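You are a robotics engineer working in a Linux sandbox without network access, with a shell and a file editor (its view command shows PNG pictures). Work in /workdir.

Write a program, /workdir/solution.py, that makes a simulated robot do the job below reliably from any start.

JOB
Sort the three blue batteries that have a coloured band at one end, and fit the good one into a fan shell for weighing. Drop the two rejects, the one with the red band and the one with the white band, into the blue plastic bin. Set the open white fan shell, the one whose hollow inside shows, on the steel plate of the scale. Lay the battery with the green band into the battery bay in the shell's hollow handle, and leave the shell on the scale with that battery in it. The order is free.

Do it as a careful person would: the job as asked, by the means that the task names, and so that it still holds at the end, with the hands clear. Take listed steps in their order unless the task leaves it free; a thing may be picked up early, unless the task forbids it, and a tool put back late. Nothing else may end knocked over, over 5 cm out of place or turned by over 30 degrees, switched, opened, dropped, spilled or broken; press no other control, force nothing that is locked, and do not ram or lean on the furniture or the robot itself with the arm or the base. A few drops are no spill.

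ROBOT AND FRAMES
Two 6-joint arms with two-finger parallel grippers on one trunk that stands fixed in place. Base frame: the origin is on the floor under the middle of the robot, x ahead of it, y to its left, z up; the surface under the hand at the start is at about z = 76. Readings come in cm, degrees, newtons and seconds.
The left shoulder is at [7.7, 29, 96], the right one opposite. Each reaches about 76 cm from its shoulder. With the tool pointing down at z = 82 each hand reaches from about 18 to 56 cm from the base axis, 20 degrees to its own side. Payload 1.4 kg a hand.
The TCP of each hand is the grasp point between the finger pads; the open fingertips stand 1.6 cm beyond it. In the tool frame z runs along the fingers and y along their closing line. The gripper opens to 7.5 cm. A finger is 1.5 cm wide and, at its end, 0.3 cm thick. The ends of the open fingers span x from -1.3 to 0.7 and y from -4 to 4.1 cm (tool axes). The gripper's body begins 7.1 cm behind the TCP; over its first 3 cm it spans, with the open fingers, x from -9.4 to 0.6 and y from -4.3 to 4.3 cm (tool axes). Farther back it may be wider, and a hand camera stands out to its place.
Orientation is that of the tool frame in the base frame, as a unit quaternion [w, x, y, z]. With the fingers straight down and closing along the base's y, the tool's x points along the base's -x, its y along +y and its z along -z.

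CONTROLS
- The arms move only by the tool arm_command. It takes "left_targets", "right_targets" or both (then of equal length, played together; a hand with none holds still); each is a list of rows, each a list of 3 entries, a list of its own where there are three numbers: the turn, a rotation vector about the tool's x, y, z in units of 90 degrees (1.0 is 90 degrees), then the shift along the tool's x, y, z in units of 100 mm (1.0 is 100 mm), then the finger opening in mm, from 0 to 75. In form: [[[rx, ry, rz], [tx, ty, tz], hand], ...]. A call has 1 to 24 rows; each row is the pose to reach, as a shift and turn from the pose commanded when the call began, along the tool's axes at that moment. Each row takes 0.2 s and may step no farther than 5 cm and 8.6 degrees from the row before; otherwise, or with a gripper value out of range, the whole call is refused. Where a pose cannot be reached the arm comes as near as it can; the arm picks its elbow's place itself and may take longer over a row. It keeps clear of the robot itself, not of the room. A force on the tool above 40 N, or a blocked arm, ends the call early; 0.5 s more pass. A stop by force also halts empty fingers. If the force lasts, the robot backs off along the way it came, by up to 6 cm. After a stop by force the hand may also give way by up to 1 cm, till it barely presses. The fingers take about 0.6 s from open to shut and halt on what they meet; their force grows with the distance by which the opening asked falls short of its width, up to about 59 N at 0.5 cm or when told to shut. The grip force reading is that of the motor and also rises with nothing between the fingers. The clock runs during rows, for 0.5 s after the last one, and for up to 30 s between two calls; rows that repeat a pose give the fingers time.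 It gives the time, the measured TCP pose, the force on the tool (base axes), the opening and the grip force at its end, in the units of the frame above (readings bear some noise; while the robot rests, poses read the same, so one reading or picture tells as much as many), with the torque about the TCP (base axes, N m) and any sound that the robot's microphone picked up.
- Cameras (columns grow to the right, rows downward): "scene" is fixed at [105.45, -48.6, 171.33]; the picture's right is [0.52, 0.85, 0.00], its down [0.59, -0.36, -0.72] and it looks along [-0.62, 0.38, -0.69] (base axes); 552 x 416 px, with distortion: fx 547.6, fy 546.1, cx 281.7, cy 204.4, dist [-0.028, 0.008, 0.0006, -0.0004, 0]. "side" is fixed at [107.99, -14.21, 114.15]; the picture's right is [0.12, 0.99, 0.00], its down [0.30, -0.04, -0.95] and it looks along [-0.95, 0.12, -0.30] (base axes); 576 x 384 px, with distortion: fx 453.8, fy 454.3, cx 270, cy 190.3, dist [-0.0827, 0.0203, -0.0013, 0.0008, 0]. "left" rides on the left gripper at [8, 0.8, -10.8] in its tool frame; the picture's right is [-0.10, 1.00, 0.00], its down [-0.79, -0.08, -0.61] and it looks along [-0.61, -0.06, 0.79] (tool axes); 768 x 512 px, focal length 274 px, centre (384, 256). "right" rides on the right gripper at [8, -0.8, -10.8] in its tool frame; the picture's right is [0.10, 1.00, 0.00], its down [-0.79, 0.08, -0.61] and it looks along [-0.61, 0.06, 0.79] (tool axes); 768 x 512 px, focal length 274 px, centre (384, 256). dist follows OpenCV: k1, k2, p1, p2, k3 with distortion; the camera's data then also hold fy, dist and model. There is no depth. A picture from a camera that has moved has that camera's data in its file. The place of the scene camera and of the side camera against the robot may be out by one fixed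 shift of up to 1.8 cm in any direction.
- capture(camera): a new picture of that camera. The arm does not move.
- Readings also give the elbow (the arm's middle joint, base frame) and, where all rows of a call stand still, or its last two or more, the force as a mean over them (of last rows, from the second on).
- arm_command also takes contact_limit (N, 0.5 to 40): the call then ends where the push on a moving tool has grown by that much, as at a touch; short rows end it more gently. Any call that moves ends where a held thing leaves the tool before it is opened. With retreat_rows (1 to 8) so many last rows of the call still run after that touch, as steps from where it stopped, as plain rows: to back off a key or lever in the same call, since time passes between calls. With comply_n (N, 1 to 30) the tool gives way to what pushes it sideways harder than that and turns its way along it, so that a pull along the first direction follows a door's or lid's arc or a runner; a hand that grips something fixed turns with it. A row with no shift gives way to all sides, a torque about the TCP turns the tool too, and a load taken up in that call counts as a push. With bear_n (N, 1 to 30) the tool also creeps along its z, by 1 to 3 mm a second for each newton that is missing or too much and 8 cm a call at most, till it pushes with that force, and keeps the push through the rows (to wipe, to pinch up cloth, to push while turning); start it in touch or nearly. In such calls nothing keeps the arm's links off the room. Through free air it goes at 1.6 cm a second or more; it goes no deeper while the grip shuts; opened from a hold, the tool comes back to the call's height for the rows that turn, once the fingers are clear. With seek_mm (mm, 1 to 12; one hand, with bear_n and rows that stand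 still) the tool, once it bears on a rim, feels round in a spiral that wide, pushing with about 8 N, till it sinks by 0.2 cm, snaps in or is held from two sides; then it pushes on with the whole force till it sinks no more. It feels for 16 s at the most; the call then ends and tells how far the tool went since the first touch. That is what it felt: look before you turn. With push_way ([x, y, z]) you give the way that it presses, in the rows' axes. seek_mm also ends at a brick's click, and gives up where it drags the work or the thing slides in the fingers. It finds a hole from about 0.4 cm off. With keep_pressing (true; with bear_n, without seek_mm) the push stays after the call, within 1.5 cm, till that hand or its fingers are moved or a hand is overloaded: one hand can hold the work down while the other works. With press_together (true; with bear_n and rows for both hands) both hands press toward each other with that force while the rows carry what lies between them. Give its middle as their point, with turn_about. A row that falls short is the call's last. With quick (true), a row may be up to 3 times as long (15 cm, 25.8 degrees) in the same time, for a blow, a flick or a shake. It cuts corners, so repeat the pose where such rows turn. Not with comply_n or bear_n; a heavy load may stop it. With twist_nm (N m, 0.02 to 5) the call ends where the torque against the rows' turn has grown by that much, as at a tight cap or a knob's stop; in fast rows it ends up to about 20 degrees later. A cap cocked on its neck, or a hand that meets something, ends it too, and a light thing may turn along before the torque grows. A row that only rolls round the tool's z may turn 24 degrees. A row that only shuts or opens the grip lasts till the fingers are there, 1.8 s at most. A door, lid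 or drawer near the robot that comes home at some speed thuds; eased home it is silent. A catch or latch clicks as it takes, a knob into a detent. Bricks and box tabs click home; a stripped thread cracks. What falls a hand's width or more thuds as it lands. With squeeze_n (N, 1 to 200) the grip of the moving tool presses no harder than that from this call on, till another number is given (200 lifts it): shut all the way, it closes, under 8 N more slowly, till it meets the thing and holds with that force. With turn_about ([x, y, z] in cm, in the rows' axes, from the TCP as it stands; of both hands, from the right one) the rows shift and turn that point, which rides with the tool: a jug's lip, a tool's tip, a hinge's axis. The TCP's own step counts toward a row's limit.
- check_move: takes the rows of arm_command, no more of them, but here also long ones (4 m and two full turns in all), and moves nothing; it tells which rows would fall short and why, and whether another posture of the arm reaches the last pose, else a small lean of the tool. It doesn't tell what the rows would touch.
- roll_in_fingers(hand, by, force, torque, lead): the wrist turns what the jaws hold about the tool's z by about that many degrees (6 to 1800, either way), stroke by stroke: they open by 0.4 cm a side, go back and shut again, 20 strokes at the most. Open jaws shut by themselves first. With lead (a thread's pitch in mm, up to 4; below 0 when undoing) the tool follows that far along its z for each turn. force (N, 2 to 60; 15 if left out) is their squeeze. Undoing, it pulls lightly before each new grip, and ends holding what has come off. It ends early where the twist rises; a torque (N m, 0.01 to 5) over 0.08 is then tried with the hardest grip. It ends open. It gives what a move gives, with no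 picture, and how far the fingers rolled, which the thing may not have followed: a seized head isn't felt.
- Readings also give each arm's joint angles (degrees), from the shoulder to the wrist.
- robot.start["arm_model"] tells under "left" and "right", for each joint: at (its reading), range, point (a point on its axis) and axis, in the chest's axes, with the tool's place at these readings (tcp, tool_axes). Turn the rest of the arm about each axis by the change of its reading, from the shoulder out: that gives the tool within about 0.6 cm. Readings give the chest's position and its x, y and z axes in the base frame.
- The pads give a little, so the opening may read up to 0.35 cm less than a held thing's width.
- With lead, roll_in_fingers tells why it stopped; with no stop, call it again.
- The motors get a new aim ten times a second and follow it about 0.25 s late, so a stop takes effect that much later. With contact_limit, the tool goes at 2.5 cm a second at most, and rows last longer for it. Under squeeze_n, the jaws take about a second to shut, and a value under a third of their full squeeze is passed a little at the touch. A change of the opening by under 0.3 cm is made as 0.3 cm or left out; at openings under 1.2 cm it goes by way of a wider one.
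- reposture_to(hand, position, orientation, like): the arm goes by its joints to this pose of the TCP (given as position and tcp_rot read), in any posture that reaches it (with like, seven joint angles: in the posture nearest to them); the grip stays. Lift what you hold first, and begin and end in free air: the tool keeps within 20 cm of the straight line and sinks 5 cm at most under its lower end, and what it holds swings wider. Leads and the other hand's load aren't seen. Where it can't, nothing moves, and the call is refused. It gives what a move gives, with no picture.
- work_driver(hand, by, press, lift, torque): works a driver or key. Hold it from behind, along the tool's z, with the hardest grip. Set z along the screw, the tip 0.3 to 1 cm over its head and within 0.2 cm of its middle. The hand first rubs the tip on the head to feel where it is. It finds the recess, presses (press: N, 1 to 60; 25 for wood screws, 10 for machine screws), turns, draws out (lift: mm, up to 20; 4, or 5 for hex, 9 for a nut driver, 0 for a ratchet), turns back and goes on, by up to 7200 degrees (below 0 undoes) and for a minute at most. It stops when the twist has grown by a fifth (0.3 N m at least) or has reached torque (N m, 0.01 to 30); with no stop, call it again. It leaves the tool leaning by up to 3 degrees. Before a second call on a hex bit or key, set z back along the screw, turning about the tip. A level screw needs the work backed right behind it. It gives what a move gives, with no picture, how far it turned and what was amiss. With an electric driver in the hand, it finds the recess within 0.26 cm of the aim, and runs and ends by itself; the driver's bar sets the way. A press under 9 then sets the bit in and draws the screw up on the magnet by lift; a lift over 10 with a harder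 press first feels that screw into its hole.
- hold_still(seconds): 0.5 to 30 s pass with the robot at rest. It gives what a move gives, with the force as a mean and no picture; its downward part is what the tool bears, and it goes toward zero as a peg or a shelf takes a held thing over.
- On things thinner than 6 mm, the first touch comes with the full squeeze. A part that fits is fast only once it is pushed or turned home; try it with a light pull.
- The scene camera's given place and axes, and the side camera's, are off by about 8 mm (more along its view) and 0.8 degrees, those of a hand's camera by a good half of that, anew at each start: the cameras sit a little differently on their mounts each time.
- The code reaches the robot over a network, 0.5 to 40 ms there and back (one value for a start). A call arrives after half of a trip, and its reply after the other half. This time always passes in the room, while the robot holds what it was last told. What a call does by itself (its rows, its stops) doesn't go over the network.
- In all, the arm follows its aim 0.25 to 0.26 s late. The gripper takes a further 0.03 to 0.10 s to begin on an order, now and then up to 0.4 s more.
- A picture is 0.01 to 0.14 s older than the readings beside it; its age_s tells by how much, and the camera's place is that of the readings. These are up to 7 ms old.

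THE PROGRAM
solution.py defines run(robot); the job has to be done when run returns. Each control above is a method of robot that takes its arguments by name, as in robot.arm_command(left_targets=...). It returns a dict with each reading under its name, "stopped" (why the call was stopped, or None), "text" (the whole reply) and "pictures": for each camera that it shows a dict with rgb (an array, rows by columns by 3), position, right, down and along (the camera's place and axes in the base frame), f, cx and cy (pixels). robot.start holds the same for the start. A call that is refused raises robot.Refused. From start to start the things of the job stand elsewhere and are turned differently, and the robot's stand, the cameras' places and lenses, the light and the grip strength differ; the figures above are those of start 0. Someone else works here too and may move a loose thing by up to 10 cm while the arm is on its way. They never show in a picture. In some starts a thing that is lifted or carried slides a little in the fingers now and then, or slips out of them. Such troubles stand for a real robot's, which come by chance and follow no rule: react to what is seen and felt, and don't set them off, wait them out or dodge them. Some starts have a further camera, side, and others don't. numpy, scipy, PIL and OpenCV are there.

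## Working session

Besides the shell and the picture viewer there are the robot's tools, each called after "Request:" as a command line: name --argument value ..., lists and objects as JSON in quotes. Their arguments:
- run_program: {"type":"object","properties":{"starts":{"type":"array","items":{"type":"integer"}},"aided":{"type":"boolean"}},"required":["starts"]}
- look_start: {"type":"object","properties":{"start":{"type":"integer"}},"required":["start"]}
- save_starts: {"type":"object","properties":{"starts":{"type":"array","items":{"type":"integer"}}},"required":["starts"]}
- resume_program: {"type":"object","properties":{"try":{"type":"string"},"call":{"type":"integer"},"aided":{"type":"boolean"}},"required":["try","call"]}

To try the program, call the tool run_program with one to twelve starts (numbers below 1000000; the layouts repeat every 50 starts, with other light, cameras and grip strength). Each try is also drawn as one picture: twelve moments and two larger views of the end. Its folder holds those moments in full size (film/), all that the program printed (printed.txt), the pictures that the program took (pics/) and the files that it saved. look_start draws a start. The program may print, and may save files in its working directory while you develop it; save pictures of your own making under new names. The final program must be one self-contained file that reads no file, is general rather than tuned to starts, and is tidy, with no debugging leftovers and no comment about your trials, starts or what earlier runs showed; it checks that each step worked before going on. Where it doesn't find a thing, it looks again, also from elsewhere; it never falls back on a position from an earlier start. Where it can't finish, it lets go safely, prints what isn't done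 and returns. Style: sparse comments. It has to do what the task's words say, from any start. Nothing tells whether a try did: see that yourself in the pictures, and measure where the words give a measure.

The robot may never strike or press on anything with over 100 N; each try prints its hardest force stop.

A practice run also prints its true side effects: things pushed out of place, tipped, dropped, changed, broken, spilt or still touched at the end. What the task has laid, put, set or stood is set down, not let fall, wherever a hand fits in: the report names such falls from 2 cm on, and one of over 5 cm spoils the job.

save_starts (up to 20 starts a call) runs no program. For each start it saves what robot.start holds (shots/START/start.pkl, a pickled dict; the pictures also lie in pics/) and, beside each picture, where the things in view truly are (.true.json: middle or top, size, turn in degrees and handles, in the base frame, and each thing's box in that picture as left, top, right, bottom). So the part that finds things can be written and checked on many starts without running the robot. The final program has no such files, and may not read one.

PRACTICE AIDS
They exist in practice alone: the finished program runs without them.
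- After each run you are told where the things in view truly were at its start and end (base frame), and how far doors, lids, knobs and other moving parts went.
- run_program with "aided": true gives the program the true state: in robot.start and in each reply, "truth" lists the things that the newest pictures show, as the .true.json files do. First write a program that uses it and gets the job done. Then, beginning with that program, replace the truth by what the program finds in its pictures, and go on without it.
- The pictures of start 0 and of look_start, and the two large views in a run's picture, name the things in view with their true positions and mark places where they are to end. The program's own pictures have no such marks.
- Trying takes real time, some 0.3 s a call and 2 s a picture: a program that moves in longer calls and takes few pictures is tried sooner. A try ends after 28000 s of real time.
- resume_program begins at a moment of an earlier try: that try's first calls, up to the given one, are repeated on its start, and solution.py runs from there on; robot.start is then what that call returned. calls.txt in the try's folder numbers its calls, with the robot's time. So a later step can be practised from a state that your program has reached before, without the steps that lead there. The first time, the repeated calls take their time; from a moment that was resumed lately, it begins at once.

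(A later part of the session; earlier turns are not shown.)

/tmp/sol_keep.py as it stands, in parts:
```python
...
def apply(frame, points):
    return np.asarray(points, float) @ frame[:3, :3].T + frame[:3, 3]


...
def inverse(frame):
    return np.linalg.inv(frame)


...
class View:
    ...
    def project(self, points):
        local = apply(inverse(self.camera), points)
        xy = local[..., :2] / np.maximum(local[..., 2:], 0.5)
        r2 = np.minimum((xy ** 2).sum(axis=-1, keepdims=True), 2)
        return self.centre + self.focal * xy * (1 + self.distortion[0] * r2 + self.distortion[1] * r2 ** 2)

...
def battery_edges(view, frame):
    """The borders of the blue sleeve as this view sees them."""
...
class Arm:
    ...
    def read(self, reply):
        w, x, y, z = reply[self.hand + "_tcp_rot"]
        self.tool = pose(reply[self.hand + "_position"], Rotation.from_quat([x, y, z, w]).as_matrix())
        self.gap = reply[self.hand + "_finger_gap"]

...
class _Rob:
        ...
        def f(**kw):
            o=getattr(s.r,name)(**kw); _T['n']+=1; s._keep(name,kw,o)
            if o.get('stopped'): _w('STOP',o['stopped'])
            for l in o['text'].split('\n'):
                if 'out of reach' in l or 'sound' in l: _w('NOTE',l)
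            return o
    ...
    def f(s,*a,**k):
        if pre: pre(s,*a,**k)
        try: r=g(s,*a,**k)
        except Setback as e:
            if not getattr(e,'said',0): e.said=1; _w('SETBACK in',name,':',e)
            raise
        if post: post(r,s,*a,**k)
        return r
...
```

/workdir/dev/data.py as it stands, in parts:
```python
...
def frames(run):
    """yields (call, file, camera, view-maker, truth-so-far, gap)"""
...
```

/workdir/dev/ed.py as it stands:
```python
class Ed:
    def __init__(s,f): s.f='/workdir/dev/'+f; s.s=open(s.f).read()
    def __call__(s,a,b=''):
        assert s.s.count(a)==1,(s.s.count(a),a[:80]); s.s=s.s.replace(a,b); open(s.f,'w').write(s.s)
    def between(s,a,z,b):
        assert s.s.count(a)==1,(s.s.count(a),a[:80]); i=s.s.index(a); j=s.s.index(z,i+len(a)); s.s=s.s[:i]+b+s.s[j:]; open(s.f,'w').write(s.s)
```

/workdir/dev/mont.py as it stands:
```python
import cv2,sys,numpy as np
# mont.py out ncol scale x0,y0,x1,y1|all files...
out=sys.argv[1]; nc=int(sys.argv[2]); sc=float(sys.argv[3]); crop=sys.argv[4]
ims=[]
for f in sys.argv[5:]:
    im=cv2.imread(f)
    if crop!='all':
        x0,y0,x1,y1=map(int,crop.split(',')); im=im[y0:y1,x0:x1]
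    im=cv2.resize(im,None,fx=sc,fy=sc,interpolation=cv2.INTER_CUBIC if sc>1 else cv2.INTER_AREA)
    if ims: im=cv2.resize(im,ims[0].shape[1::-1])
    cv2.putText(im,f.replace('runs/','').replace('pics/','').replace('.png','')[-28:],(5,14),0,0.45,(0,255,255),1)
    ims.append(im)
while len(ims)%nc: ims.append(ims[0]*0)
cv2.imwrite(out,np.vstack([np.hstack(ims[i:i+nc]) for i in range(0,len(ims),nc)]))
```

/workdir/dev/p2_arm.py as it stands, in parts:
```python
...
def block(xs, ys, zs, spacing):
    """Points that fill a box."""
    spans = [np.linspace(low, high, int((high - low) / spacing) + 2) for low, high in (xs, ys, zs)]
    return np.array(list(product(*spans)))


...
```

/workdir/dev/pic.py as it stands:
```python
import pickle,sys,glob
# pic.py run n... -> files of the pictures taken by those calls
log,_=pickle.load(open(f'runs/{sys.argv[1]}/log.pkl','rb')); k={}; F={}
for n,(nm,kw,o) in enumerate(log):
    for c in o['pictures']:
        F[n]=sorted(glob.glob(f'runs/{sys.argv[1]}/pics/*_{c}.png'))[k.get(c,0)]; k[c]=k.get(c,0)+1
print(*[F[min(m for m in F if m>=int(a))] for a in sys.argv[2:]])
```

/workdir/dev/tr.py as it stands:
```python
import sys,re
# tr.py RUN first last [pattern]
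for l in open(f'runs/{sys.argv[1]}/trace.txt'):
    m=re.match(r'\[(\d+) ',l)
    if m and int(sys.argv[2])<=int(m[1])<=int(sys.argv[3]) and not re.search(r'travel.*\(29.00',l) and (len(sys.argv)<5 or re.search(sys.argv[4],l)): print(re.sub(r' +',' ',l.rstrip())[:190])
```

View /tmp/a.png

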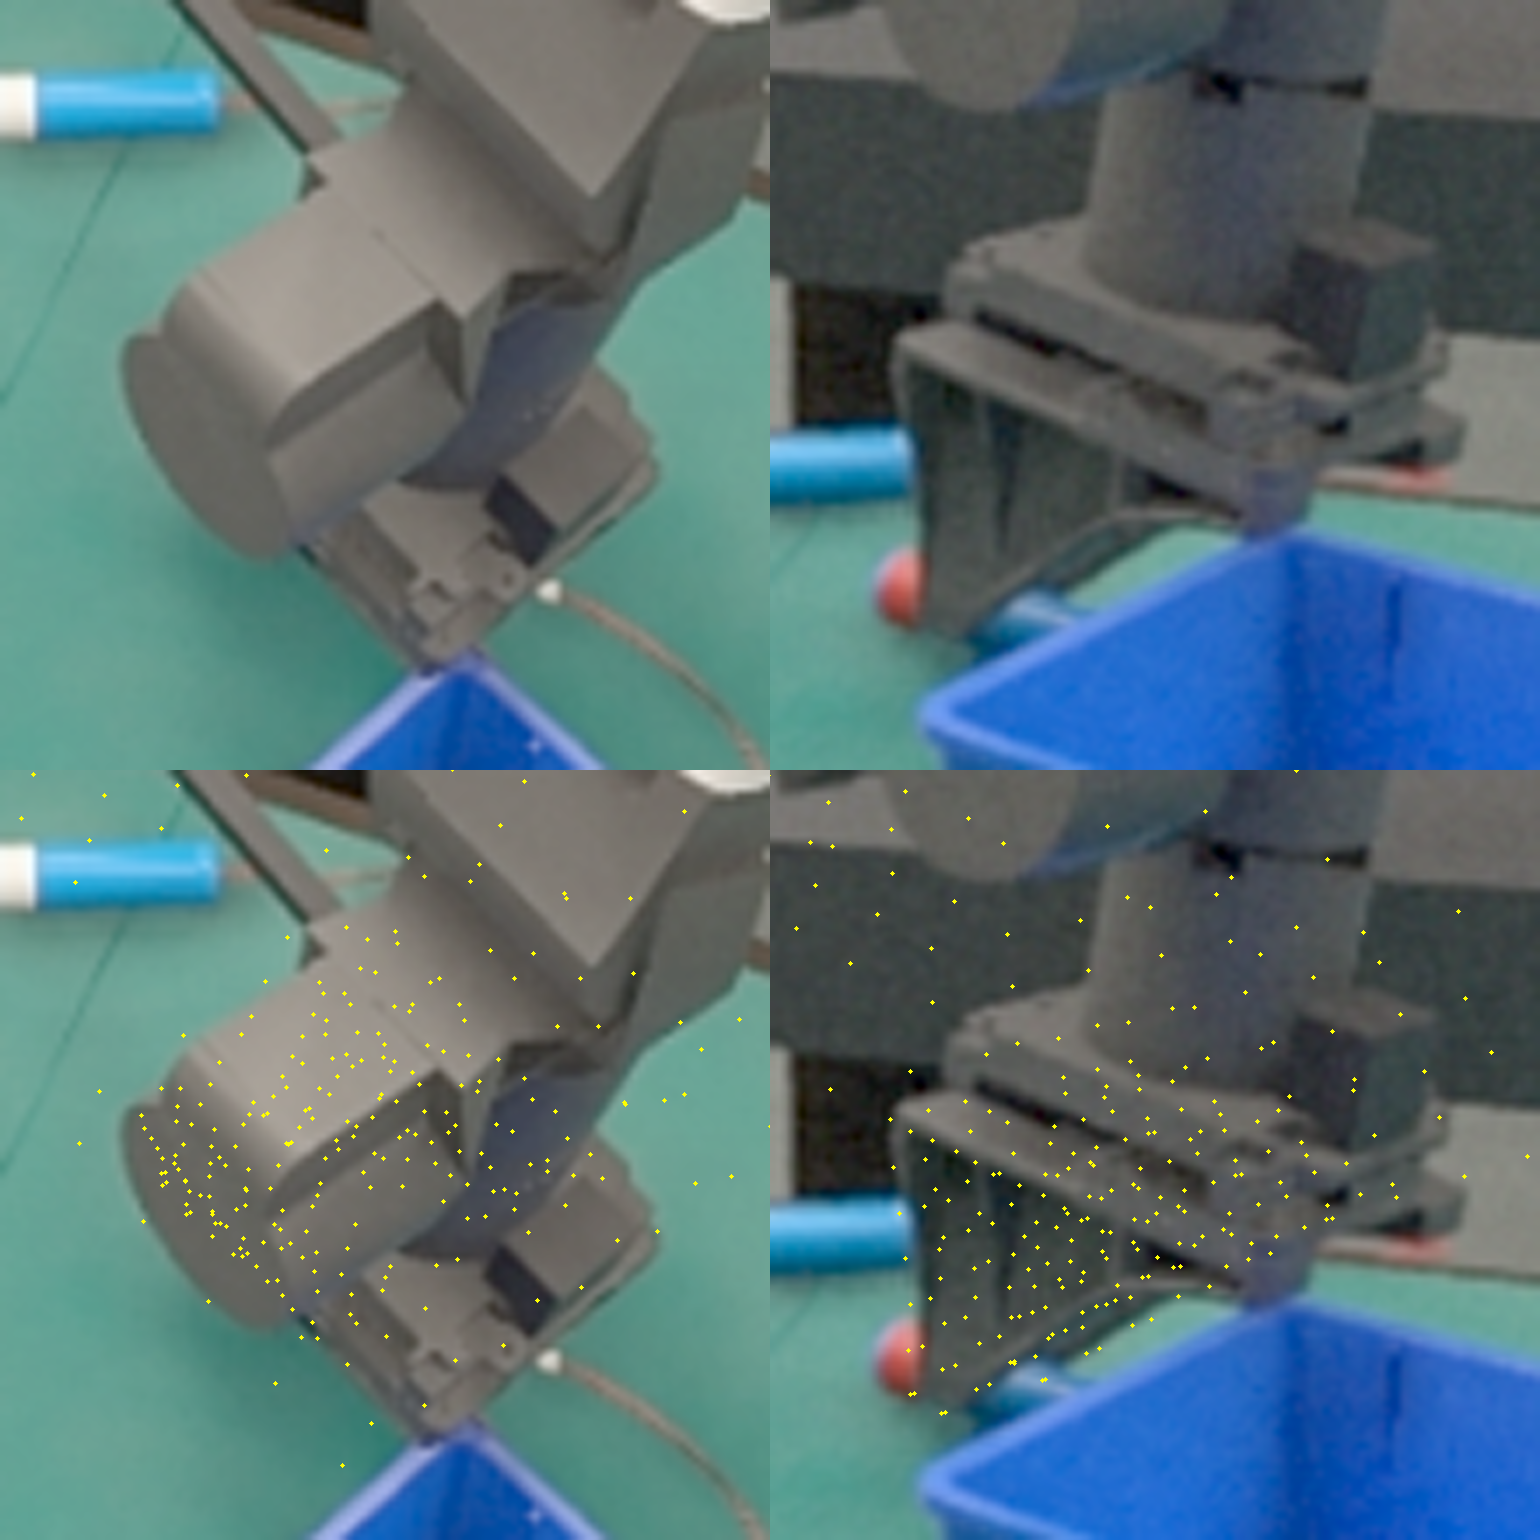

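```bash
cd /workdir/dev; python3 - <<'E'
from ed import Ed
e=Ed('p2_arm.py')
e('''    finger = np.unique(np.vstack(sections), axis=0)
''','''    finger = np.unique(np.vstack([*sections, block((-9.6, -7), (0, 2.6), (-5.4, -5.4), 1.5)]), axis=0)
''')
E
cd ..; python3 dev/tr.py 015_start36 0 45; python3 dev/tr.py 015_start36 62 77
```

```text
[0 0s] survey [('scale', '(36.49 -27.49 75.90 y0.9)'), ('bin', '(51.48 14.66 76.16 y88.8)'), ('red', '(37.09 21.69 77.00 y159.0)'), ('white', '(25.50 -3.44 76.98 y158.6)'), ('shell', '(47.23
[0 0s] == discard red
[0 0s] grasp red left (0.85 -0.00 0.96 y-0.0) lean 20 side 0 at (37.09 21.69 77.00 y159.0)
[2 12s] travel left (33.43 23.10 86.41 y159.0) lean 20 side 0 off [0.0, 0.1, 0.3]
[3 12s] sight red (37.24 21.87 77.46 y162.2) sh 1.00 su 0.93 tilt [-0.1, -0.3] tool-in [4.02, -0.07, 9.22] TRUE [37.2, 21.7, 76.9] y163.0 t0
[3 12s] SETBACK in discard : a lead lies across the red-banded battery
[3 12s] == recover
[4 14s] == discard white
[4 14s] grasp white left (-0.16 -0.05 0.91 y-0.5) lean -10 side -3 at (25.50 -3.44 76.98 y158.6)
[5 23s] travel left (27.29 -3.59 86.74 y158.0) lean -10 side -3 off [-0.0, 0.1, 0.5]
[6 23s] sight white (25.62 -5.23 76.45 y157.8) sh 1.00 su 0.83 tilt [0.3, -1.7] tool-in [-0.89, -2.24, 10.76] TRUE [26.0, -4.6, 76.9] y158.0 t0
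[6 23s] grasp white left (-0.16 -0.05 0.91 y-0.5) lean -10 side -3 at (25.62 -5.23 76.45 y157.8)
[7 29s] move (26.24 -5.32 80.33 y157.4) err [0.14, -0.28, 0.09] trail [-0.14, 0.18, -0.57] F [0.6, 0.3, 1.1]
[8 29s] sight white (25.79 -5.33 76.49 y154.4) sh 1.00 su 0.80 tilt [0.3, 0.6] tool-in [-0.65, -0.01, 3.93] TRUE [26.0, -4.6, 76.9] y158.0 t0
[10 32s] move (25.99 -5.36 77.59 y153.9) err [-0.04, 0.24, 0.27] trail [-0.04, -0.35, -1.12] F [-3.7, 5.3, 4.1]
[11 32s] sight white (25.61 -5.31 76.72 y154.5) sh 1.00 su 0.85 tilt [0.9, 2.0] tool-in [-0.22, -0.32, 1.14] TRUE [26.0, -4.6, 76.9] y158.0 t0
[13 34s] move (25.78 -5.34 77.63 y154.0) err [0.19, 0.12, 0.19] trail [-0.41, -0.63, -1.39] F [1.2, 0.7, 5.0]
[14 34s] sight white (25.64 -5.38 76.70 y154.6) sh 1.00 su 0.89 tilt [1.1, 2.2] tool-in [-0.23, -0.29, 1.12] TRUE [26.0, -4.6, 76.9] y158.0 t0
[16 36s] move (25.80 -5.40 77.60 y154.1) err [0.17, 0.14, 0.23] trail [-0.76, -0.92, -1.43] F [1.4, 2.2, 6.6]
[17 36s] sight white (25.60 -5.43 76.62 y154.6) sh 1.00 su 0.85 tilt [0.7, 1.5] tool-in [-0.26, -0.31, 1.21] TRUE [26.0, -4.6, 76.9] y158.0 t0
[19 38s] move (25.76 -5.45 77.53 y154.1) err [0.18, 0.14, 0.32] trail [-1.13, -1.14, -1.52] F [6.2, -0.4, 6.5]
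[20 38s] sight white (25.59 -5.46 76.63 y154.7) sh 1.00 su 0.83 tilt [0.8, 1.8] tool-in [-0.25, -0.29, 1.22] TRUE [26.0, -4.6, 76.9] y158.0 t0
[21 40s] grip 0 gap 1.76
[23 42s] move (25.87 -5.23 81.31 y154.5) err [-0.52, -0.21, -0.01] trail [0.43, -0.16, 0.83] F [-0.5, -0.2, -3.6]
[24 42s] hold white [0.03, -0.05, 1.07] x-axis [1.0, -0.0, 0.09] z [0.09, 0.0, -1.0] gap 1.76 fit [0.67, 0.9] TRUE [25.2, -5.0, 80.3] y157.0 t11
[24 42s] == bring bin
[25 47s] travel left (51.00 12.77 87.97 y-93.9) lean -5 side 0 off [-0.4, 0.0, -1.1]
[26 47s] sight bin (51.30 13.99 76.64 y86.4) sh 0.78 su 0.86 tilt [1.6, -1.7] tool-in [-1.26, 0.65, 10.24] TRUE [51.5, 14.4, 79.3] y178.0 t0
[27 48s] move (51.14 12.12 86.46 y-93.6) err [0.35, 0.2, 0.41] trail [0.07, -0.21, 0.68] F [5.3, -0.7, 0.0]
[31 51s] borne [0.66, 0.07, 4.71] trail [-0.24, -0.08, -0.92]
[31 51s] SETBACK in discard : the white-banded battery does not go down into the bin
[31 51s] == recover
[33 54s] move (51.57 12.81 89.97 y-93.4) err [-0.38, -0.19, -1.92] trail [0.15, 0.12, 1.0] F [0.8, 0.9, -1.6]
[33 54s] == put_aside
[35 63s] travel left (35.92 2.90 80.96 y30.0) lean -5 side 0 off [-0.1, -0.1, 0.4]
[36 64s] move (35.92 2.90 78.96 y30.0) err [0.04, -0.07, 0.06] trail [0.05, 0.18, -0.46] F [0.5, 0.2, 1.0]
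[38 66s] borne [0.09, -0.02, 1.96] trail [-0.0, 0.13, -1.16]
[39 68s] grip 3.5 gap 3.47
[40 69s] move (35.25 2.39 87.46 y30.0) err [-0.06, 0.55, -1.49] trail [0.01, -0.26, 0.75] F [0.9, -0.8, -2.2]
[41 70s] grip 7.5 gap 7.45
[41 70s] == discard white
[41 70s] grasp white left (0.08 0.00 0.88 y180.0) lean -5 side 0 at (36.10 2.98 77.86 y30.1)
[43 81s] travel left (36.84 3.42 87.71 y-149.9) lean -5 side 0 off [-0.1, -0.0, 0.2]
[44 81s] sight white (36.56 4.03 77.84 y33.3) sh 1.00 su 0.98 tilt [-2.6, 4.2] tool-in [-0.17, -0.66, 10.11] TRUE [35.8, 3.9, 76.9] y35.0 t23
[44 81s] grasp white left (-0.08 0.00 0.90 y180.0) lean 5 side 0 at (36.56 4.03 77.84 y33.3)
[45 86s] move (36.50 3.99 81.74 y-146.7) err [0.27, -0.06, 0.33] trail [-0.21, 0.08, -0.58] F [-0.4, 0.5, 1.7]
[62 103s] travel left (51.12 14.27 88.65 y116.8) lean 21 side -0 off [-0.6, 0.1, 0.1]
[63 103s] sight bin (51.58 14.67 76.67 y87.2) sh 0.72 su 0.96 tilt [1.2, -1.9] tool-in [-0.38, 1.02, 12.12] TRUE [51.5, 14.4, 79.3] y178.0 t0
[64 104s] move (51.40 14.95 87.01 y117.6) err [0.31, -0.0, 0.06] trail [0.26, -0.07, -0.2] F [6.4, -1.5, 0.5]
[73 113s] borne [0.64, -0.07, 0.36] trail [-0.07, 0.0, -1.64]
[74 114s] grip 3.2 gap 3.24
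[75 116s] move (50.12 18.62 90.61 y116.9) err [-0.49, 0.13, -2.0] trail [0.23, -0.01, 0.8] F [0.0, -0.5, -1.8]
[76 118s] grip 7.5 gap 7.49
[77 118s] binned white True (52.00 13.50 77.50 y-70.0) TRUE [51.6, 13.9, 77.3] y-68.0 t5
[77 118s] == discard red
[77 118s] grasp red left (1.45 -0.00 0.95 y-0.0) lean 15 side 0 at (37.60 20.65 77.00 y163.7)
```

```bash
cd /workdir; python3 dev/tr.py 015_start7 29 70 | grep -v '^.*move.*F \[[^]]*, -\?[0-3]\.[0-9]\]$'; python3 dev/tr.py 015_start20 65 100
```

```text
[29 40s] binned red True (38.00 22.50 77.50 y60.0) TRUE [38.6, 22.2, 77.3] y59.0 t12
[29 40s] == discard white
[29 40s] grasp white left (-0.37 0.11 1.01 y2.2) lean -20 side 6 at (22.13 3.95 77.08 y-139.4)
[30 50s] travel left (25.39 5.44 86.49 y-137.2) lean -20 side 6 off [0.3, 0.2, 0.5]
[31 50s] sight white (21.74 4.01 77.18 y-141.0) sh 1.00 su 0.89 tilt [-0.2, 0.5] tool-in [-4.04, 1.21, 9.81] TRUE [22.2, 3.8, 76.9] y-140.0 t0
[31 50s] grasp white left (-1.53 0.05 0.91 y1.1) lean -20 side 3 at (21.74 4.01 77.18 y-141.0)
[33 57s] sight white (21.79 3.92 77.06 y-139.5) sh 1.00 su 0.85 tilt [0.4, -0.6] tool-in [-2.42, 0.53, 3.51] TRUE [22.2, 3.8, 76.9] y-140.0 t0
[35 58s] sight white (21.99 3.93 76.96 y-140.0) sh 1.00 su 0.89 tilt [-0.7, 0.8] tool-in [-1.4, -0.08, 1.3] TRUE [22.2, 3.8, 76.9] y-140.0 t0
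[37 60s] move (23.19 4.88 77.87 y-138.9) err [-0.19, 0.08, 0.11] trail [0.07, -0.01, -0.49] F [-3.1, 2.6, 4.9]
[38 60s] sight white (22.06 3.91 76.94 y-139.6) sh 1.00 su 0.85 tilt [-0.1, 0.1] tool-in [-1.4, -0.2, 1.04] TRUE [22.2, 3.8, 76.9] y-140.0 t0
[39 62s] grip 0 gap 1.76
[42 64s] hold white [0.98, 0.04, 1.4] x-axis [1.0, 0.02, 0.05] z [0.05, -0.0, -1.0] gap 1.76 fit [0.78, 0.97] TRUE [22.3, 3.7, 80.4] y-140.0 t1
[42 64s] SETBACK in discard : the white-banded battery hangs at the very tips of the fingers
[42 64s] == recover
[43 66s] == put_aside
[45 73s] travel left (32.08 -0.51 81.25 y30.9) lean -3 side -0 off [-0.1, -0.1, 0.5]
[50 78s] borne [0.1, -0.02, 1.68] trail [0.14, 0.37, -0.54]
[51 79s] grip 3.5 gap 3.46
[53 82s] grip 7.5 gap 7.46
[53 82s] == discard white
[53 82s] grasp white left (0.66 0.05 0.91 y179.5) lean -10 side -3 at (33.10 -0.03 77.58 y30.0)
[55 105s] travel left (34.77 1.53 87.34 y-150.6) lean -10 side -3 off [-0.2, -0.0, 0.1]
[56 105s] sight white (33.29 0.07 77.26 y29.1) sh 1.00 su 0.98 tilt [-1.9, 3.9] tool-in [1.81, 0.62, 10.19] TRUE [32.7, -0.6, 76.9] y29.0 t8
[56 105s] grasp white left (0.66 0.05 0.91 y179.5) lean -10 side -3 at (33.29 0.07 77.26 y29.1)
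[58 119s] sight white (33.09 -0.10 77.08 y29.3) sh 1.00 su 1.00 tilt [-2.6, 4.7] tool-in [1.84, -0.04, 4.12] TRUE [32.7, -0.6, 76.9] y29.0 t8
[61 121s] sight white (32.69 -0.46 77.22 y29.1) sh 1.00 su 0.98 tilt [-2.9, 5.1] tool-in [1.11, 0.25, 0.83] TRUE [32.7, -0.6, 76.9] y29.0 t8
[62 123s] grip 0 gap 1.76
[65 125s] hold white [1.0, 0.05, 0.94] x-axis [-0.99, -0.0, -0.11] z [0.11, -0.0, -0.99] gap 1.76 fit [0.61, 0.96] TRUE [32.7, -0.6, 80.5] y30.0 t0
[65 125s] == bring bin
[67 132s] travel left (35.92 23.78 89.06 y93.2) lean 22 side -0 off [-0.0, 0.0, 0.3]
[68 132s] sight bin (37.74 22.76 76.00 y78.1) sh 0.66 su 0.85 tilt [-1.5, -1.1] tool-in [0.66, 2.01, 13.34] TRUE [38.4, 22.7, 79.3] y-12.0 t0
[65 176s] binned white True (43.75 28.75 77.50 y50.0) TRUE [44.2, 28.6, 78.4] y52.0 t65
[65 176s] == weigh shell
[65 176s] grasp shell right (0.29 0.23 2.80 y174.5) lean 24 side 12 at (49.51 7.25 75.37 y-13.2)
[67 186s] travel right (45.75 6.63 86.14 y161.3) lean 24 side 12 off [-0.4, -0.2, 0.2]
[68 186s] sight shell (50.16 7.82 75.55 y-10.1) sh 1.00 su 0.94 tilt [-1.6, -1.0] tool-in [-4.46, -2.2, 10.76] TRUE [50.1, 7.9, 77.3] y-12.0 t0
[68 186s] grasp shell right (-2.62 0.41 2.61 y175.8) lean 25 side 9 at (50.16 7.82 75.55 y-10.1)
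[69 188s] move (46.29 8.56 80.83 y166.4) err [0.45, 0.24, 0.32] trail [-0.08, -0.05, -0.49] F [-5.9, -5.7, 0.7]
[70 188s] sight shell (50.19 7.93 75.79 y-9.8) sh 1.00 su 0.96 tilt [-1.9, -0.5] tool-in [-3.54, 0.27, 5.36] TRUE [50.1, 7.9, 77.3] y-12.0 t0
[72 190s] move (47.59 8.78 78.58 y166.8) err [-0.01, -0.12, -0.11] trail [0.21, -0.05, -0.46] F [-5.8, -5.5, 0.2]
[73 190s] sight shell (50.38 7.72 75.84 y-10.1) sh 1.00 su 0.93 tilt [-1.8, -0.4] tool-in [-2.92, 0.43, 2.63] TRUE [50.1, 7.9, 77.3] y-12.0 t0
[75 192s] move (47.88 8.59 78.44 y166.5) err [0.16, 0.07, 0.06] trail [-0.19, -0.28, -0.59] F [0.5, 1.8, 0.7]
[76 192s] sight shell (50.37 7.69 75.86 y-10.2) sh 1.00 su 0.96 tilt [-1.7, -0.4] tool-in [-2.47, 0.54, 2.64] TRUE [50.1, 7.9, 77.3] y-12.0 t0
[77 195s] grip 0 gap 4.62
[79 197s] move (47.97 8.62 81.92 y166.6) err [0.17, 0.11, 0.35] trail [0.31, 0.39, 1.29] F [5.3, 5.6, -1.3]
[80 197s] hold shell [-1.21, -0.84, 3.3] x-axis [-0.91, -0.0, 0.42] z [-0.41, 0.16, -0.9] gap 4.62 fit [0.92, 0.96] TRUE [50.3, 8.1, 81.0] y-12.0 t0
[80 197s] == bring scale
[81 201s] STOP stopped in row 11 (right hand): the held thing left the tool; the commanded pose is now the measured one
[81 201s] SETBACK in travel : the right arm stopped: stopped in row 11 (right hand): the held thing left the tool; the commanded pose is now the measured one
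[81 201s] == recover
[83 204s] grip 1.0 gap 1.0
[84 205s] move (40.81 -8.13 86.94 y-159.8) err [-0.17, -0.19, -0.74] trail [0.18, 0.23, 0.71] F [0.0, 0.4, -3.0]
[85 207s] grip 7.5 gap 7.5
[85 207s] == weigh shell
[85 207s] == overview
[90 211s] survey [('shell', '(42.32 -2.89 75.82 y14.8)')] missing []
[90 211s] grasp shell right (-2.07 0.62 2.15 y180.0) lean 5 side 0 at (42.32 -2.89 75.82 y14.8)
[91 217s] travel right (39.40 -3.02 86.94 y-165.2) lean 5 side 0 off [-0.2, -0.2, 0.4]
[92 217s] sight shell (43.25 -3.15 75.67 y14.9) sh 1.00 su 0.98 tilt [-0.3, -0.5] tool-in [-3.99, 0.96, 11.64] TRUE [43.2, -2.9, 77.3] y13.0 t0
[92 217s] grasp shell right (-2.07 0.66 2.15 y-179.7) lean 5 side -3 at (43.25 -3.15 75.67 y14.9)
[93 219s] move (40.75 -2.94 80.80 y-164.8) err [0.06, -0.11, -0.1] trail [0.19, 0.33, -0.27] F [-3.9, -4.4, -0.3]
[94 219s] sight shell (43.20 -2.99 75.88 y15.1) sh 1.00 su 0.97 tilt [-1.0, -0.1] tool-in [-2.33, 0.57, 4.82] TRUE [43.2, -2.9, 77.3] y13.0 t0
[96 221s] move (41.01 -2.88 78.24 y-164.6) err [0.13, 0.11, 0.01] trail [-0.1, 0.11, -0.39] F [-5.7, -4.7, 1.0]
[97 221s] sight shell (43.25 -2.98 75.91 y15.1) sh 0.74 su 0.90 tilt [-0.8, 0.2] tool-in [-1.98, 0.75, 2.34] TRUE [43.2, -2.9, 77.3] y13.0 t0
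[99 223s] move (41.07 -2.88 78.07 y-164.6) err [0.03, 0.04, -0.11] trail [-0.22, -0.09, -0.43] F [-1.7, -0.4, 0.6]
[100 223s] sight shell (43.27 -3.06 75.94 y14.9) sh 0.64 su 0.89 tilt [-0.9, 0.1] tool-in [-2.04, 0.77, 2.02] TRUE [43.2, -2.9, 77.3] y13.0 t0
```

```bash
cd /workdir; cat > dev/steps.py <<'E'
import sys,re,pickle,numpy as np
# steps.py runs.. : per-step sinking in lower_until_borne
for run in sys.argv[1:]:
    log,_=pickle.load(open(run+'/log.pkl','rb')); L=open(run+'/trace.txt').read().split('\n'); prev=0; ctx=''
    for l in L:
        m=re.match(r'\[(\d+) ',l)
        if not m: continue
        n=int(m[1])
        if '== ' in l and 'recover' not in l: ctx=l.split('== ')[1][:12]
        if 'borne' in l:
            hand='left' if 'left_targets' in log[n][1] else 'right'
            z=[log[k][2][hand+'_position'][2] for k in range(prev,n+1)]; F=[log[k][2][hand+'_force'][2] for k in range(prev,n+1)]
            ask=[np.linalg.norm(log[k][1][hand+'_targets'][-1][1])*10 for k in range(prev+1,n+1)]
            end=eval(l.split('borne ')[1].split(' trail')[0])[2]; tr=eval(l.split('trail ')[1])[2]
            print(run[-7:],n,ctx,'tr0 %.2f'%(tr+sum(ask)-(z[0]-z[-1])),' '.join('%.1f>%.2f(%.0f)'%(a,b,f) for a,b,f in zip(ask,-np.diff(z),F[1:])),'| end %.2f tr %.2f'%(end,tr))
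        prev=n
E
python3 dev/steps.py runs/015_start* | sed 's/start//'
```

```text
15 26 bring bin tr0 0.06 1.2>0.85(2) 1.2>1.28(2) 1.2>1.18(2) 1.2>1.20(1) 1.2>1.20(1) 1.2>0.92(4) 0.7>0.07(6) 0.7>0.06(11) | end 0.62 tr -1.81
15 64 bring bin tr0 -0.20 1.2>0.92(2) 1.2>1.15(3) 1.2>1.40(2) 1.2>1.34(2) 1.2>1.15(3) 1.2>0.92(2) 0.5>0.09(6) 0.4>0.10(5) 0.4>0.31(7) | end -0.04 tr -1.28
15 90 bring scale tr0 -0.14 0.4>0.21(1) 0.4>0.42(2) 0.4>0.37(1) 0.4>0.28(3) 0.4>0.03(7) | end 0.86 tr -0.83
20 28 bring bin tr0 0.12 1.2>0.62(0) 1.2>1.41(2) 1.2>1.16(1) 1.2>1.25(1) 1.2>1.23(2) 1.2>1.16(0) 0.6>0.41(1) | end 0.15 tr -0.40
20 60 bring bin tr0 -0.28 1.2>1.20(1) 1.2>1.16(2) 1.2>1.12(2) 1.2>1.26(1) 1.2>1.30(0) 1.2>1.19(0) 0.4>0.10(2) 0.4>0.03(5) 0.4>0.06(7) | end 0.12 tr -1.26
20 111 bring scale tr0 -0.13 0.4>0.22(0) 0.4>0.35(-0) 0.4>0.25(2) | end 1.06 tr -0.51
23 26 bring bin tr0 0.16 1.2>0.63(1) 1.2>1.24(1) 1.2>1.26(2) 1.2>1.24(2) 1.2>1.15(2) 1.2>0.92(2) 1.2>0.10(8) | end 1.21 tr -1.70
23 56 bring bin tr0 1.73 1.2>0.71(1) 1.2>0.99(3) 1.2>1.27(2) 1.2>1.26(1) 1.2>1.28(1) 1.2>1.23(2) 0.7>0.21(4) 0.4>0.30(5) | end 0.14 tr 0.69
23 78 bring scale tr0 0.45 0.4>0.10(-0) 0.4>0.05(1) | end 1.85 tr -0.20
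25 24 bring bin tr0 -0.19 1.2>1.09(1) 1.2>1.16(3) 1.2>1.28(2) 1.2>1.17(2) 1.2>1.19(2) 1.2>1.23(2) 0.9>0.91(2) | end -0.00 tr -0.27
25 49 bring bin tr0 -0.49 1.2>1.27(1) 1.2>1.03(1) 1.2>1.20(1) 1.2>1.39(1) 1.2>1.27(1) 1.2>1.18(1) | end 0.08 tr -0.35
25 79 bring scale tr0 -0.04 0.4>0.20(1) 0.4>0.39(1) 0.4>0.39(1) 0.4>0.19(3) 0.4>0.04(6) | end 0.91 tr -0.83
30 28 put_aside tr0 -0.28 0.4>0.53(1) 0.4>0.10(3) 0.4>0.03(6) | end 1.32 tr -0.82
30 59 put_aside tr0 -0.36 0.4>0.39(1) 0.4>0.15(3) 0.4>0.09(4) | end 1.40 tr -0.93
30 88 bring bin tr0 0.61 1.2>0.75(0) 1.2>0.66(1) 1.2>1.01(2) 1.2>1.36(1) 1.2>1.21(1) 1.2>1.24(2) 1.2>1.25(2) 0.4>0.38(2) | end 0.06 tr -0.37
30 118 bring bin tr0 -0.34 1.2>1.34(1) 1.2>1.19(2) 1.2>1.07(1) 1.2>1.20(1) 1.2>1.19(1) 1.2>1.13(1) 0.4>0.44(2) | end -0.01 tr -0.41
30 140 bring scale tr0 0.38 0.4>0.14(-1) 0.4>0.07(0) | end 1.84 tr -0.21
36 31 bring bin tr0 0.68 1.2>0.96(0) 1.2>0.61(0) 1.2>0.73(0) 1.2>0.90(2) | end 4.71 tr -0.92
36 38 put_aside tr0 -0.46 0.4>0.03(3) 0.4>0.07(5) | end 1.96 tr -1.16
36 73 bring bin tr0 -0.20 1.2>0.89(2) 1.2>1.18(2) 1.2>1.20(2) 1.2>1.32(1) 1.2>1.29(0) 1.2>1.05(2) 0.6>0.22(4) 0.4>0.04(6) 0.4>0.01(7) | end 0.36 tr -1.64
36 103 bring bin tr0 -0.29 1.2>1.01(0) 1.2>1.19(0) 1.2>1.17(1) 1.2>1.11(1) 1.2>1.18(1) 1.2>1.28(2) 0.6>0.23(1) 0.4>0.02(4) 0.4>0.03(5) | end 0.28 tr -1.63
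36 130 bring scale tr0 0.16 0.4>0.17(-0) 0.4>0.11(1) 0.4>0.41(1) 0.4>0.35(2) 0.4>0.01(5) | end 0.95 tr -0.79
37 30 bring bin tr0 -0.18 1.2>0.82(0) 1.2>1.29(2) 1.2>1.20(1) 1.2>1.17(0) 1.2>1.23(1) 1.2>1.21(1) 0.6>0.40(2) 0.4>0.03(5) 0.4>0.06(6) | end 0.12 tr -1.38
37 60 bring scale tr0 -0.18 0.4>0.31(1) 0.4>0.57(1) 0.4>0.07(2) 0.4>0.05(5) | end 0.84 tr -0.78
37 141 bring bin tr0 -0.42 1.2>1.26(1) 1.2>1.24(1) 1.2>1.22(0) 1.2>1.09(1) 1.2>1.10(1) 1.2>1.15(2) 0.4>0.05(4) 0.4>0.13(5) 0.4>0.25(6) | end -0.02 tr -1.34
_7 24 bring bin tr0 0.26 1.2>0.74(2) 1.2>1.17(2) 1.2>1.19(1) 1.2>1.13(1) 1.2>1.11(0) 1.2>1.32(2) 1.0>1.07(2) | end -0.06 tr -0.22
_7 50 put_aside tr0 0.08 0.4>0.06(1) 0.4>0.12(2) | end 1.68 tr -0.54
_7 76 bring bin tr0 -0.16 1.2>1.17(1) 1.2>1.10(2) 1.2>1.16(1) 1.2>1.26(0) 1.2>1.09(1) 1.2>1.29(2) 0.4>0.19(4) | end 0.11 tr -0.50
_7 102 bring scale tr0 -0.05 0.4>0.22(2) 0.4>0.26(2) 0.4>0.44(1) 0.4>0.14(5) | end 0.90 tr -0.59
```

```bash
cd /workdir; cat dev/calls.py; python3 dev/calls.py 015_start7 37 39 40 41 | cut -c1-400;  python3 dev/mont.py /tmp/a.png 2 1 all $(python3 dev/pic.py 015_start7 38 42) $(python3 dev/pic.py 015_start20 76 80)
```

```text
import pickle,sys,numpy as np
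log,ev=pickle.load(open(f'runs/{sys.argv[1]}/log.pkl','rb'))
for n in map(int,sys.argv[2:]):
    name,kw,o=log[n]; k=[x for x in kw if 'targets' in x]
    h=k[0].split('_')[0] if k else None
    print(n,name,h,len(kw[k[0]]) if k else kw,np.round(kw[k[0]][-1][1],2) if k else '', o['text'].split('\n')[0][:300])
    if h: print('    ',o['t'],o[h+'_position'],o[h+'_joint angles'],o[h+'_force'],o[h+'_finger_gap'])
37 arm_command left 2 [-0.01 -0.03  0.01] t: 59.8
     59.8 [23.0, 4.96, 77.98] [37.1, 32.8, 0.0, 119.9, 35.7, 70.0, 76.3] [-3.1, 2.6, 4.9] 3.49
39 arm_command left 3 [-0.  0.  0.] t: 61.8
     61.8 [23.23, 4.73, 77.95] [37.0, 33.0, 0.0, 119.7, 35.1, 69.6, 76.0] [-1.7, 1.9, 3.4] 1.76
40 arm_command left 3 [ 0.13  0.02 -0.33] t: 62.9
     62.9 [22.85, 5.02, 80.64] [37.0, 28.6, 0.0, 118.8, 41.5, 69.7, 76.0] [-0.1, 0.0, -2.7] 1.76
41 arm_command left 2 [ 0.02 -0.04 -0.08] t: 63.9
     63.9 [23.29, 4.72, 81.49] [36.9, 27.3, 0.0, 118.2, 42.1, 69.6, 76.0] [1.8, -1.3, -1.2] 1.76
```

View /tmp/a.png

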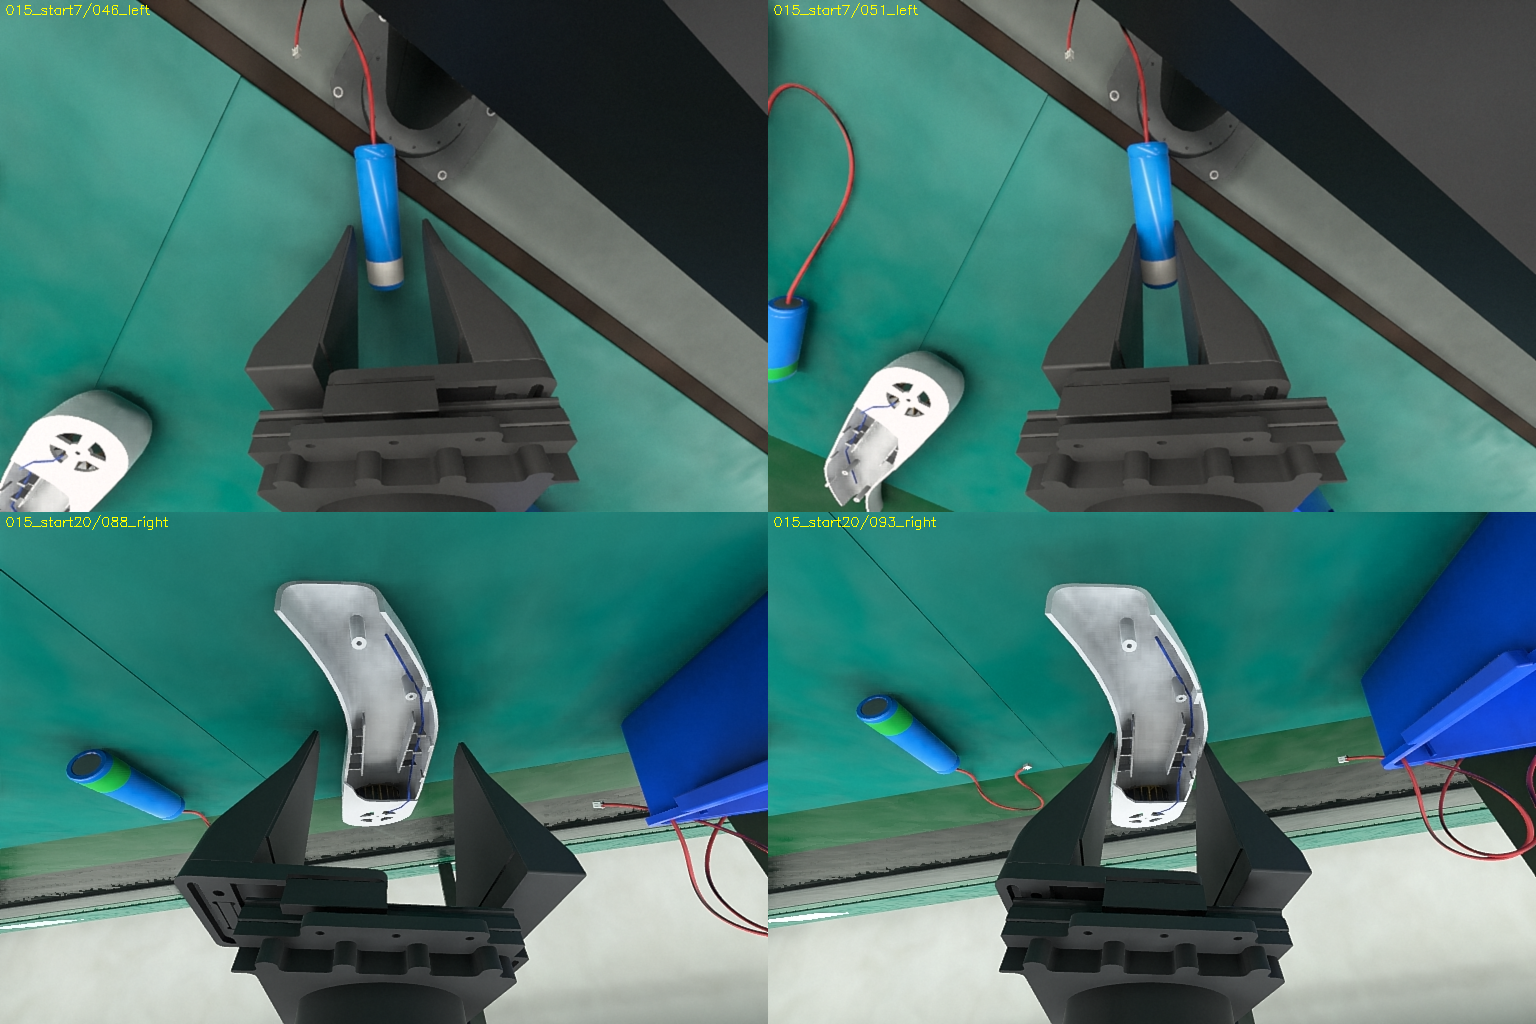

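```bash
cd /workdir; python3 dev/calls.py 015_start20 79 81 82 | cut -c1-300; cat dev/data.py; cat dev/ov.py | head -40
```

```text
79 arm_command right 3 [-0.13  0.11 -0.16] t: 197.4
     197.4 [48.14, 8.73, 82.27] [43.8, 63.0, 0.0, 45.5, 49.6, 106.0, 52.3] [5.3, 5.6, -1.3] 4.62
81 arm_command right 24 [ 0.51 -3.41 -1.1 ] t: 201.3
     201.3 [41.31, -7.95, 84.91] [32.3, 33.1, 0.0, 91.1, 42.0, 93.8, 11.7] [-2.1, -1.7, -0.3] 1.46
82 hold_still None {'seconds': 1}  t: 202.8
import pickle,glob,sys,cv2,json; sys.path.insert(0,'/workdir/dev')
from p3_job import *
TN={'red':'red-ringed battery','white':'white-ringed battery','green':'green-ringed battery','shell':'fan shell','bin':'parts bin','scale':'bench scale'}
class R: pass
def frames(run):
    """yields (call, file, camera, view-maker, truth-so-far, gap)"""
    log,ev=pickle.load(open(f'{run}/log.pkl','rb')); files={c:sorted(glob.glob(f'{run}/pics/*_{c}.png')) for c in('left','right','scene','side')}; k={c:0 for c in files}
    r=R(); r.start=log[0][2]; arms={h:Arm(r,h) for h in('left','right')}; truth={}
    sh={h:next((e[4] for e in ev[::-1] if e[1]==h),np.zeros(3)) for h in arms}
    for n,(name,kw,o) in enumerate(log):
        if 'left_position' in o:
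            for a in arms.values(): a.read(o)
        for t in o.get('truth',[]): truth[t['name']]=t
        for c,p in o['pictures'].items():
            f=files[c][k[c]]; k[c]+=1
            def mk(f=f,p=p,c=c,T=arms[c].tool if c in arms else None,g=arms[c].gap if c in arms else None):
                v=View({**p,'rgb':cv2.imread(f)[...,::-1]},T,g)
                if T is not None: v.mount(sh[c])
                return v
            yield n,f,c,mk,dict(truth),(arms[c].gap if c in arms else None),{e[2]:e[3] for e in ev if e[0]==n}
import sys; sys.path.insert(0,'dev')
from evalsee import *
def over(rgb,v,items,sc=2,box=None):
    im=cv2.resize(rgb[...,::-1],None,fx=sc,fy=sc,interpolation=cv2.INTER_CUBIC); im=(255*(im/255.)**.75).astype('uint8')
    cs,_=cv2.findContours(cv2.resize(v.hidden,None,fx=sc,fy=sc,interpolation=cv2.INTER_NEAREST),cv2.RETR_LIST,cv2.CHAIN_APPROX_NONE); cv2.drawContours(im,cs,-1,(255,0,255),1)
    for kind,F,lab in items:
        for u in v.project(apply(F,MODELS[kind][2](v,F)[:,0])): cv2.circle(im,tuple(np.rint(u*sc+(sc-1)/2).astype(int)),1,(0,255,255) if kind!='shell' else (0,0,255),-1)
        cv2.putText(im,lab,tuple(np.rint(v.project(F[:3,3])*sc).astype(int)),0,.45,(0,128,255),1)
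    if box: im=im[box[1]*sc:box[3]*sc,box[0]*sc:box[2]*sc]
    return im
if __name__=='__main__':
  ims=[]
  for s,c in((16,'right'),(6,'left'),(12,'left')):
    V,th,tips=views(s); v=V[c]; out=[]
    for col,g in find_batteries(v).items(): out.append(('battery',Sighting(v,'battery',g)))
    for g in find_shell(v): out.append(('shell',Sighting(v,'shell',g)))
    for g in find_box(v,'grey',SCALE_SIZE,1.8,np.arange(-85,90,5)): out.append(('scale',Sighting(v,'scale',g,2)))
    for g in find_box(v,'bin',BIN_SIZE,4,np.arange(0,180,10)): out.append(('bin',Sighting(v,'bin',g,3)))
    ims.append(over(pickle.load(open(f'shots/{s}/start.pkl','rb'))['pictures'][c]['rgb'],v,[(k,S.as_seen,'%.2f/%.2f'%(S.shown,S.support)) for k,S in out if S.support>.5],2,(0,40,768,330)))
  cv2.imwrite('dev/a.png',np.vstack(ims))
```

```bash
cd /workdir; cat > /tmp/z.py <<'E'
import sys; sys.path.insert(0,'dev')
from data import *
ims=[]
for run,ns in (('runs/015_start7',(38,42,65)),('runs/015_start30',(17,))):
  for n,f,c,mk,tr,gap,ev in frames(run):
    if n in ns:
        v=mk(); F=ev['battery']; rgb=cv2.imread(f); S=5; box=(330,125,440,305)
        im=cv2.resize(rgb[box[1]:box[3],box[0]:box[2]],None,fx=S,fy=S,interpolation=cv2.INTER_CUBIC)
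        for u in v.project(apply(F,battery_edges(v,F)[:,0])): cv2.circle(im,tuple(np.rint((u-box[:2])*S+(S-1)/2).astype(int)),2,(0,255,255),-1)
        print(n,(inverse(v.tool)@F).round(2)[:3,[0,3]].T.tolist()); ims.append(im)
cv2.imwrite('/tmp/a.png',np.hstack(ims))
E
python3 /tmp/z.py
```

```text
38 [[0.93, -0.01, 0.36], [0.93, -0.27, 1.46]]
42 [[1.0, 0.02, 0.05], [0.98, 0.04, 1.4]]
65 [[-0.99, -0.0, -0.11], [1.0, 0.05, 0.94]]
17 [[-1.0, -0.0, -0.09], [-0.06, 0.21, 1.45]]
```

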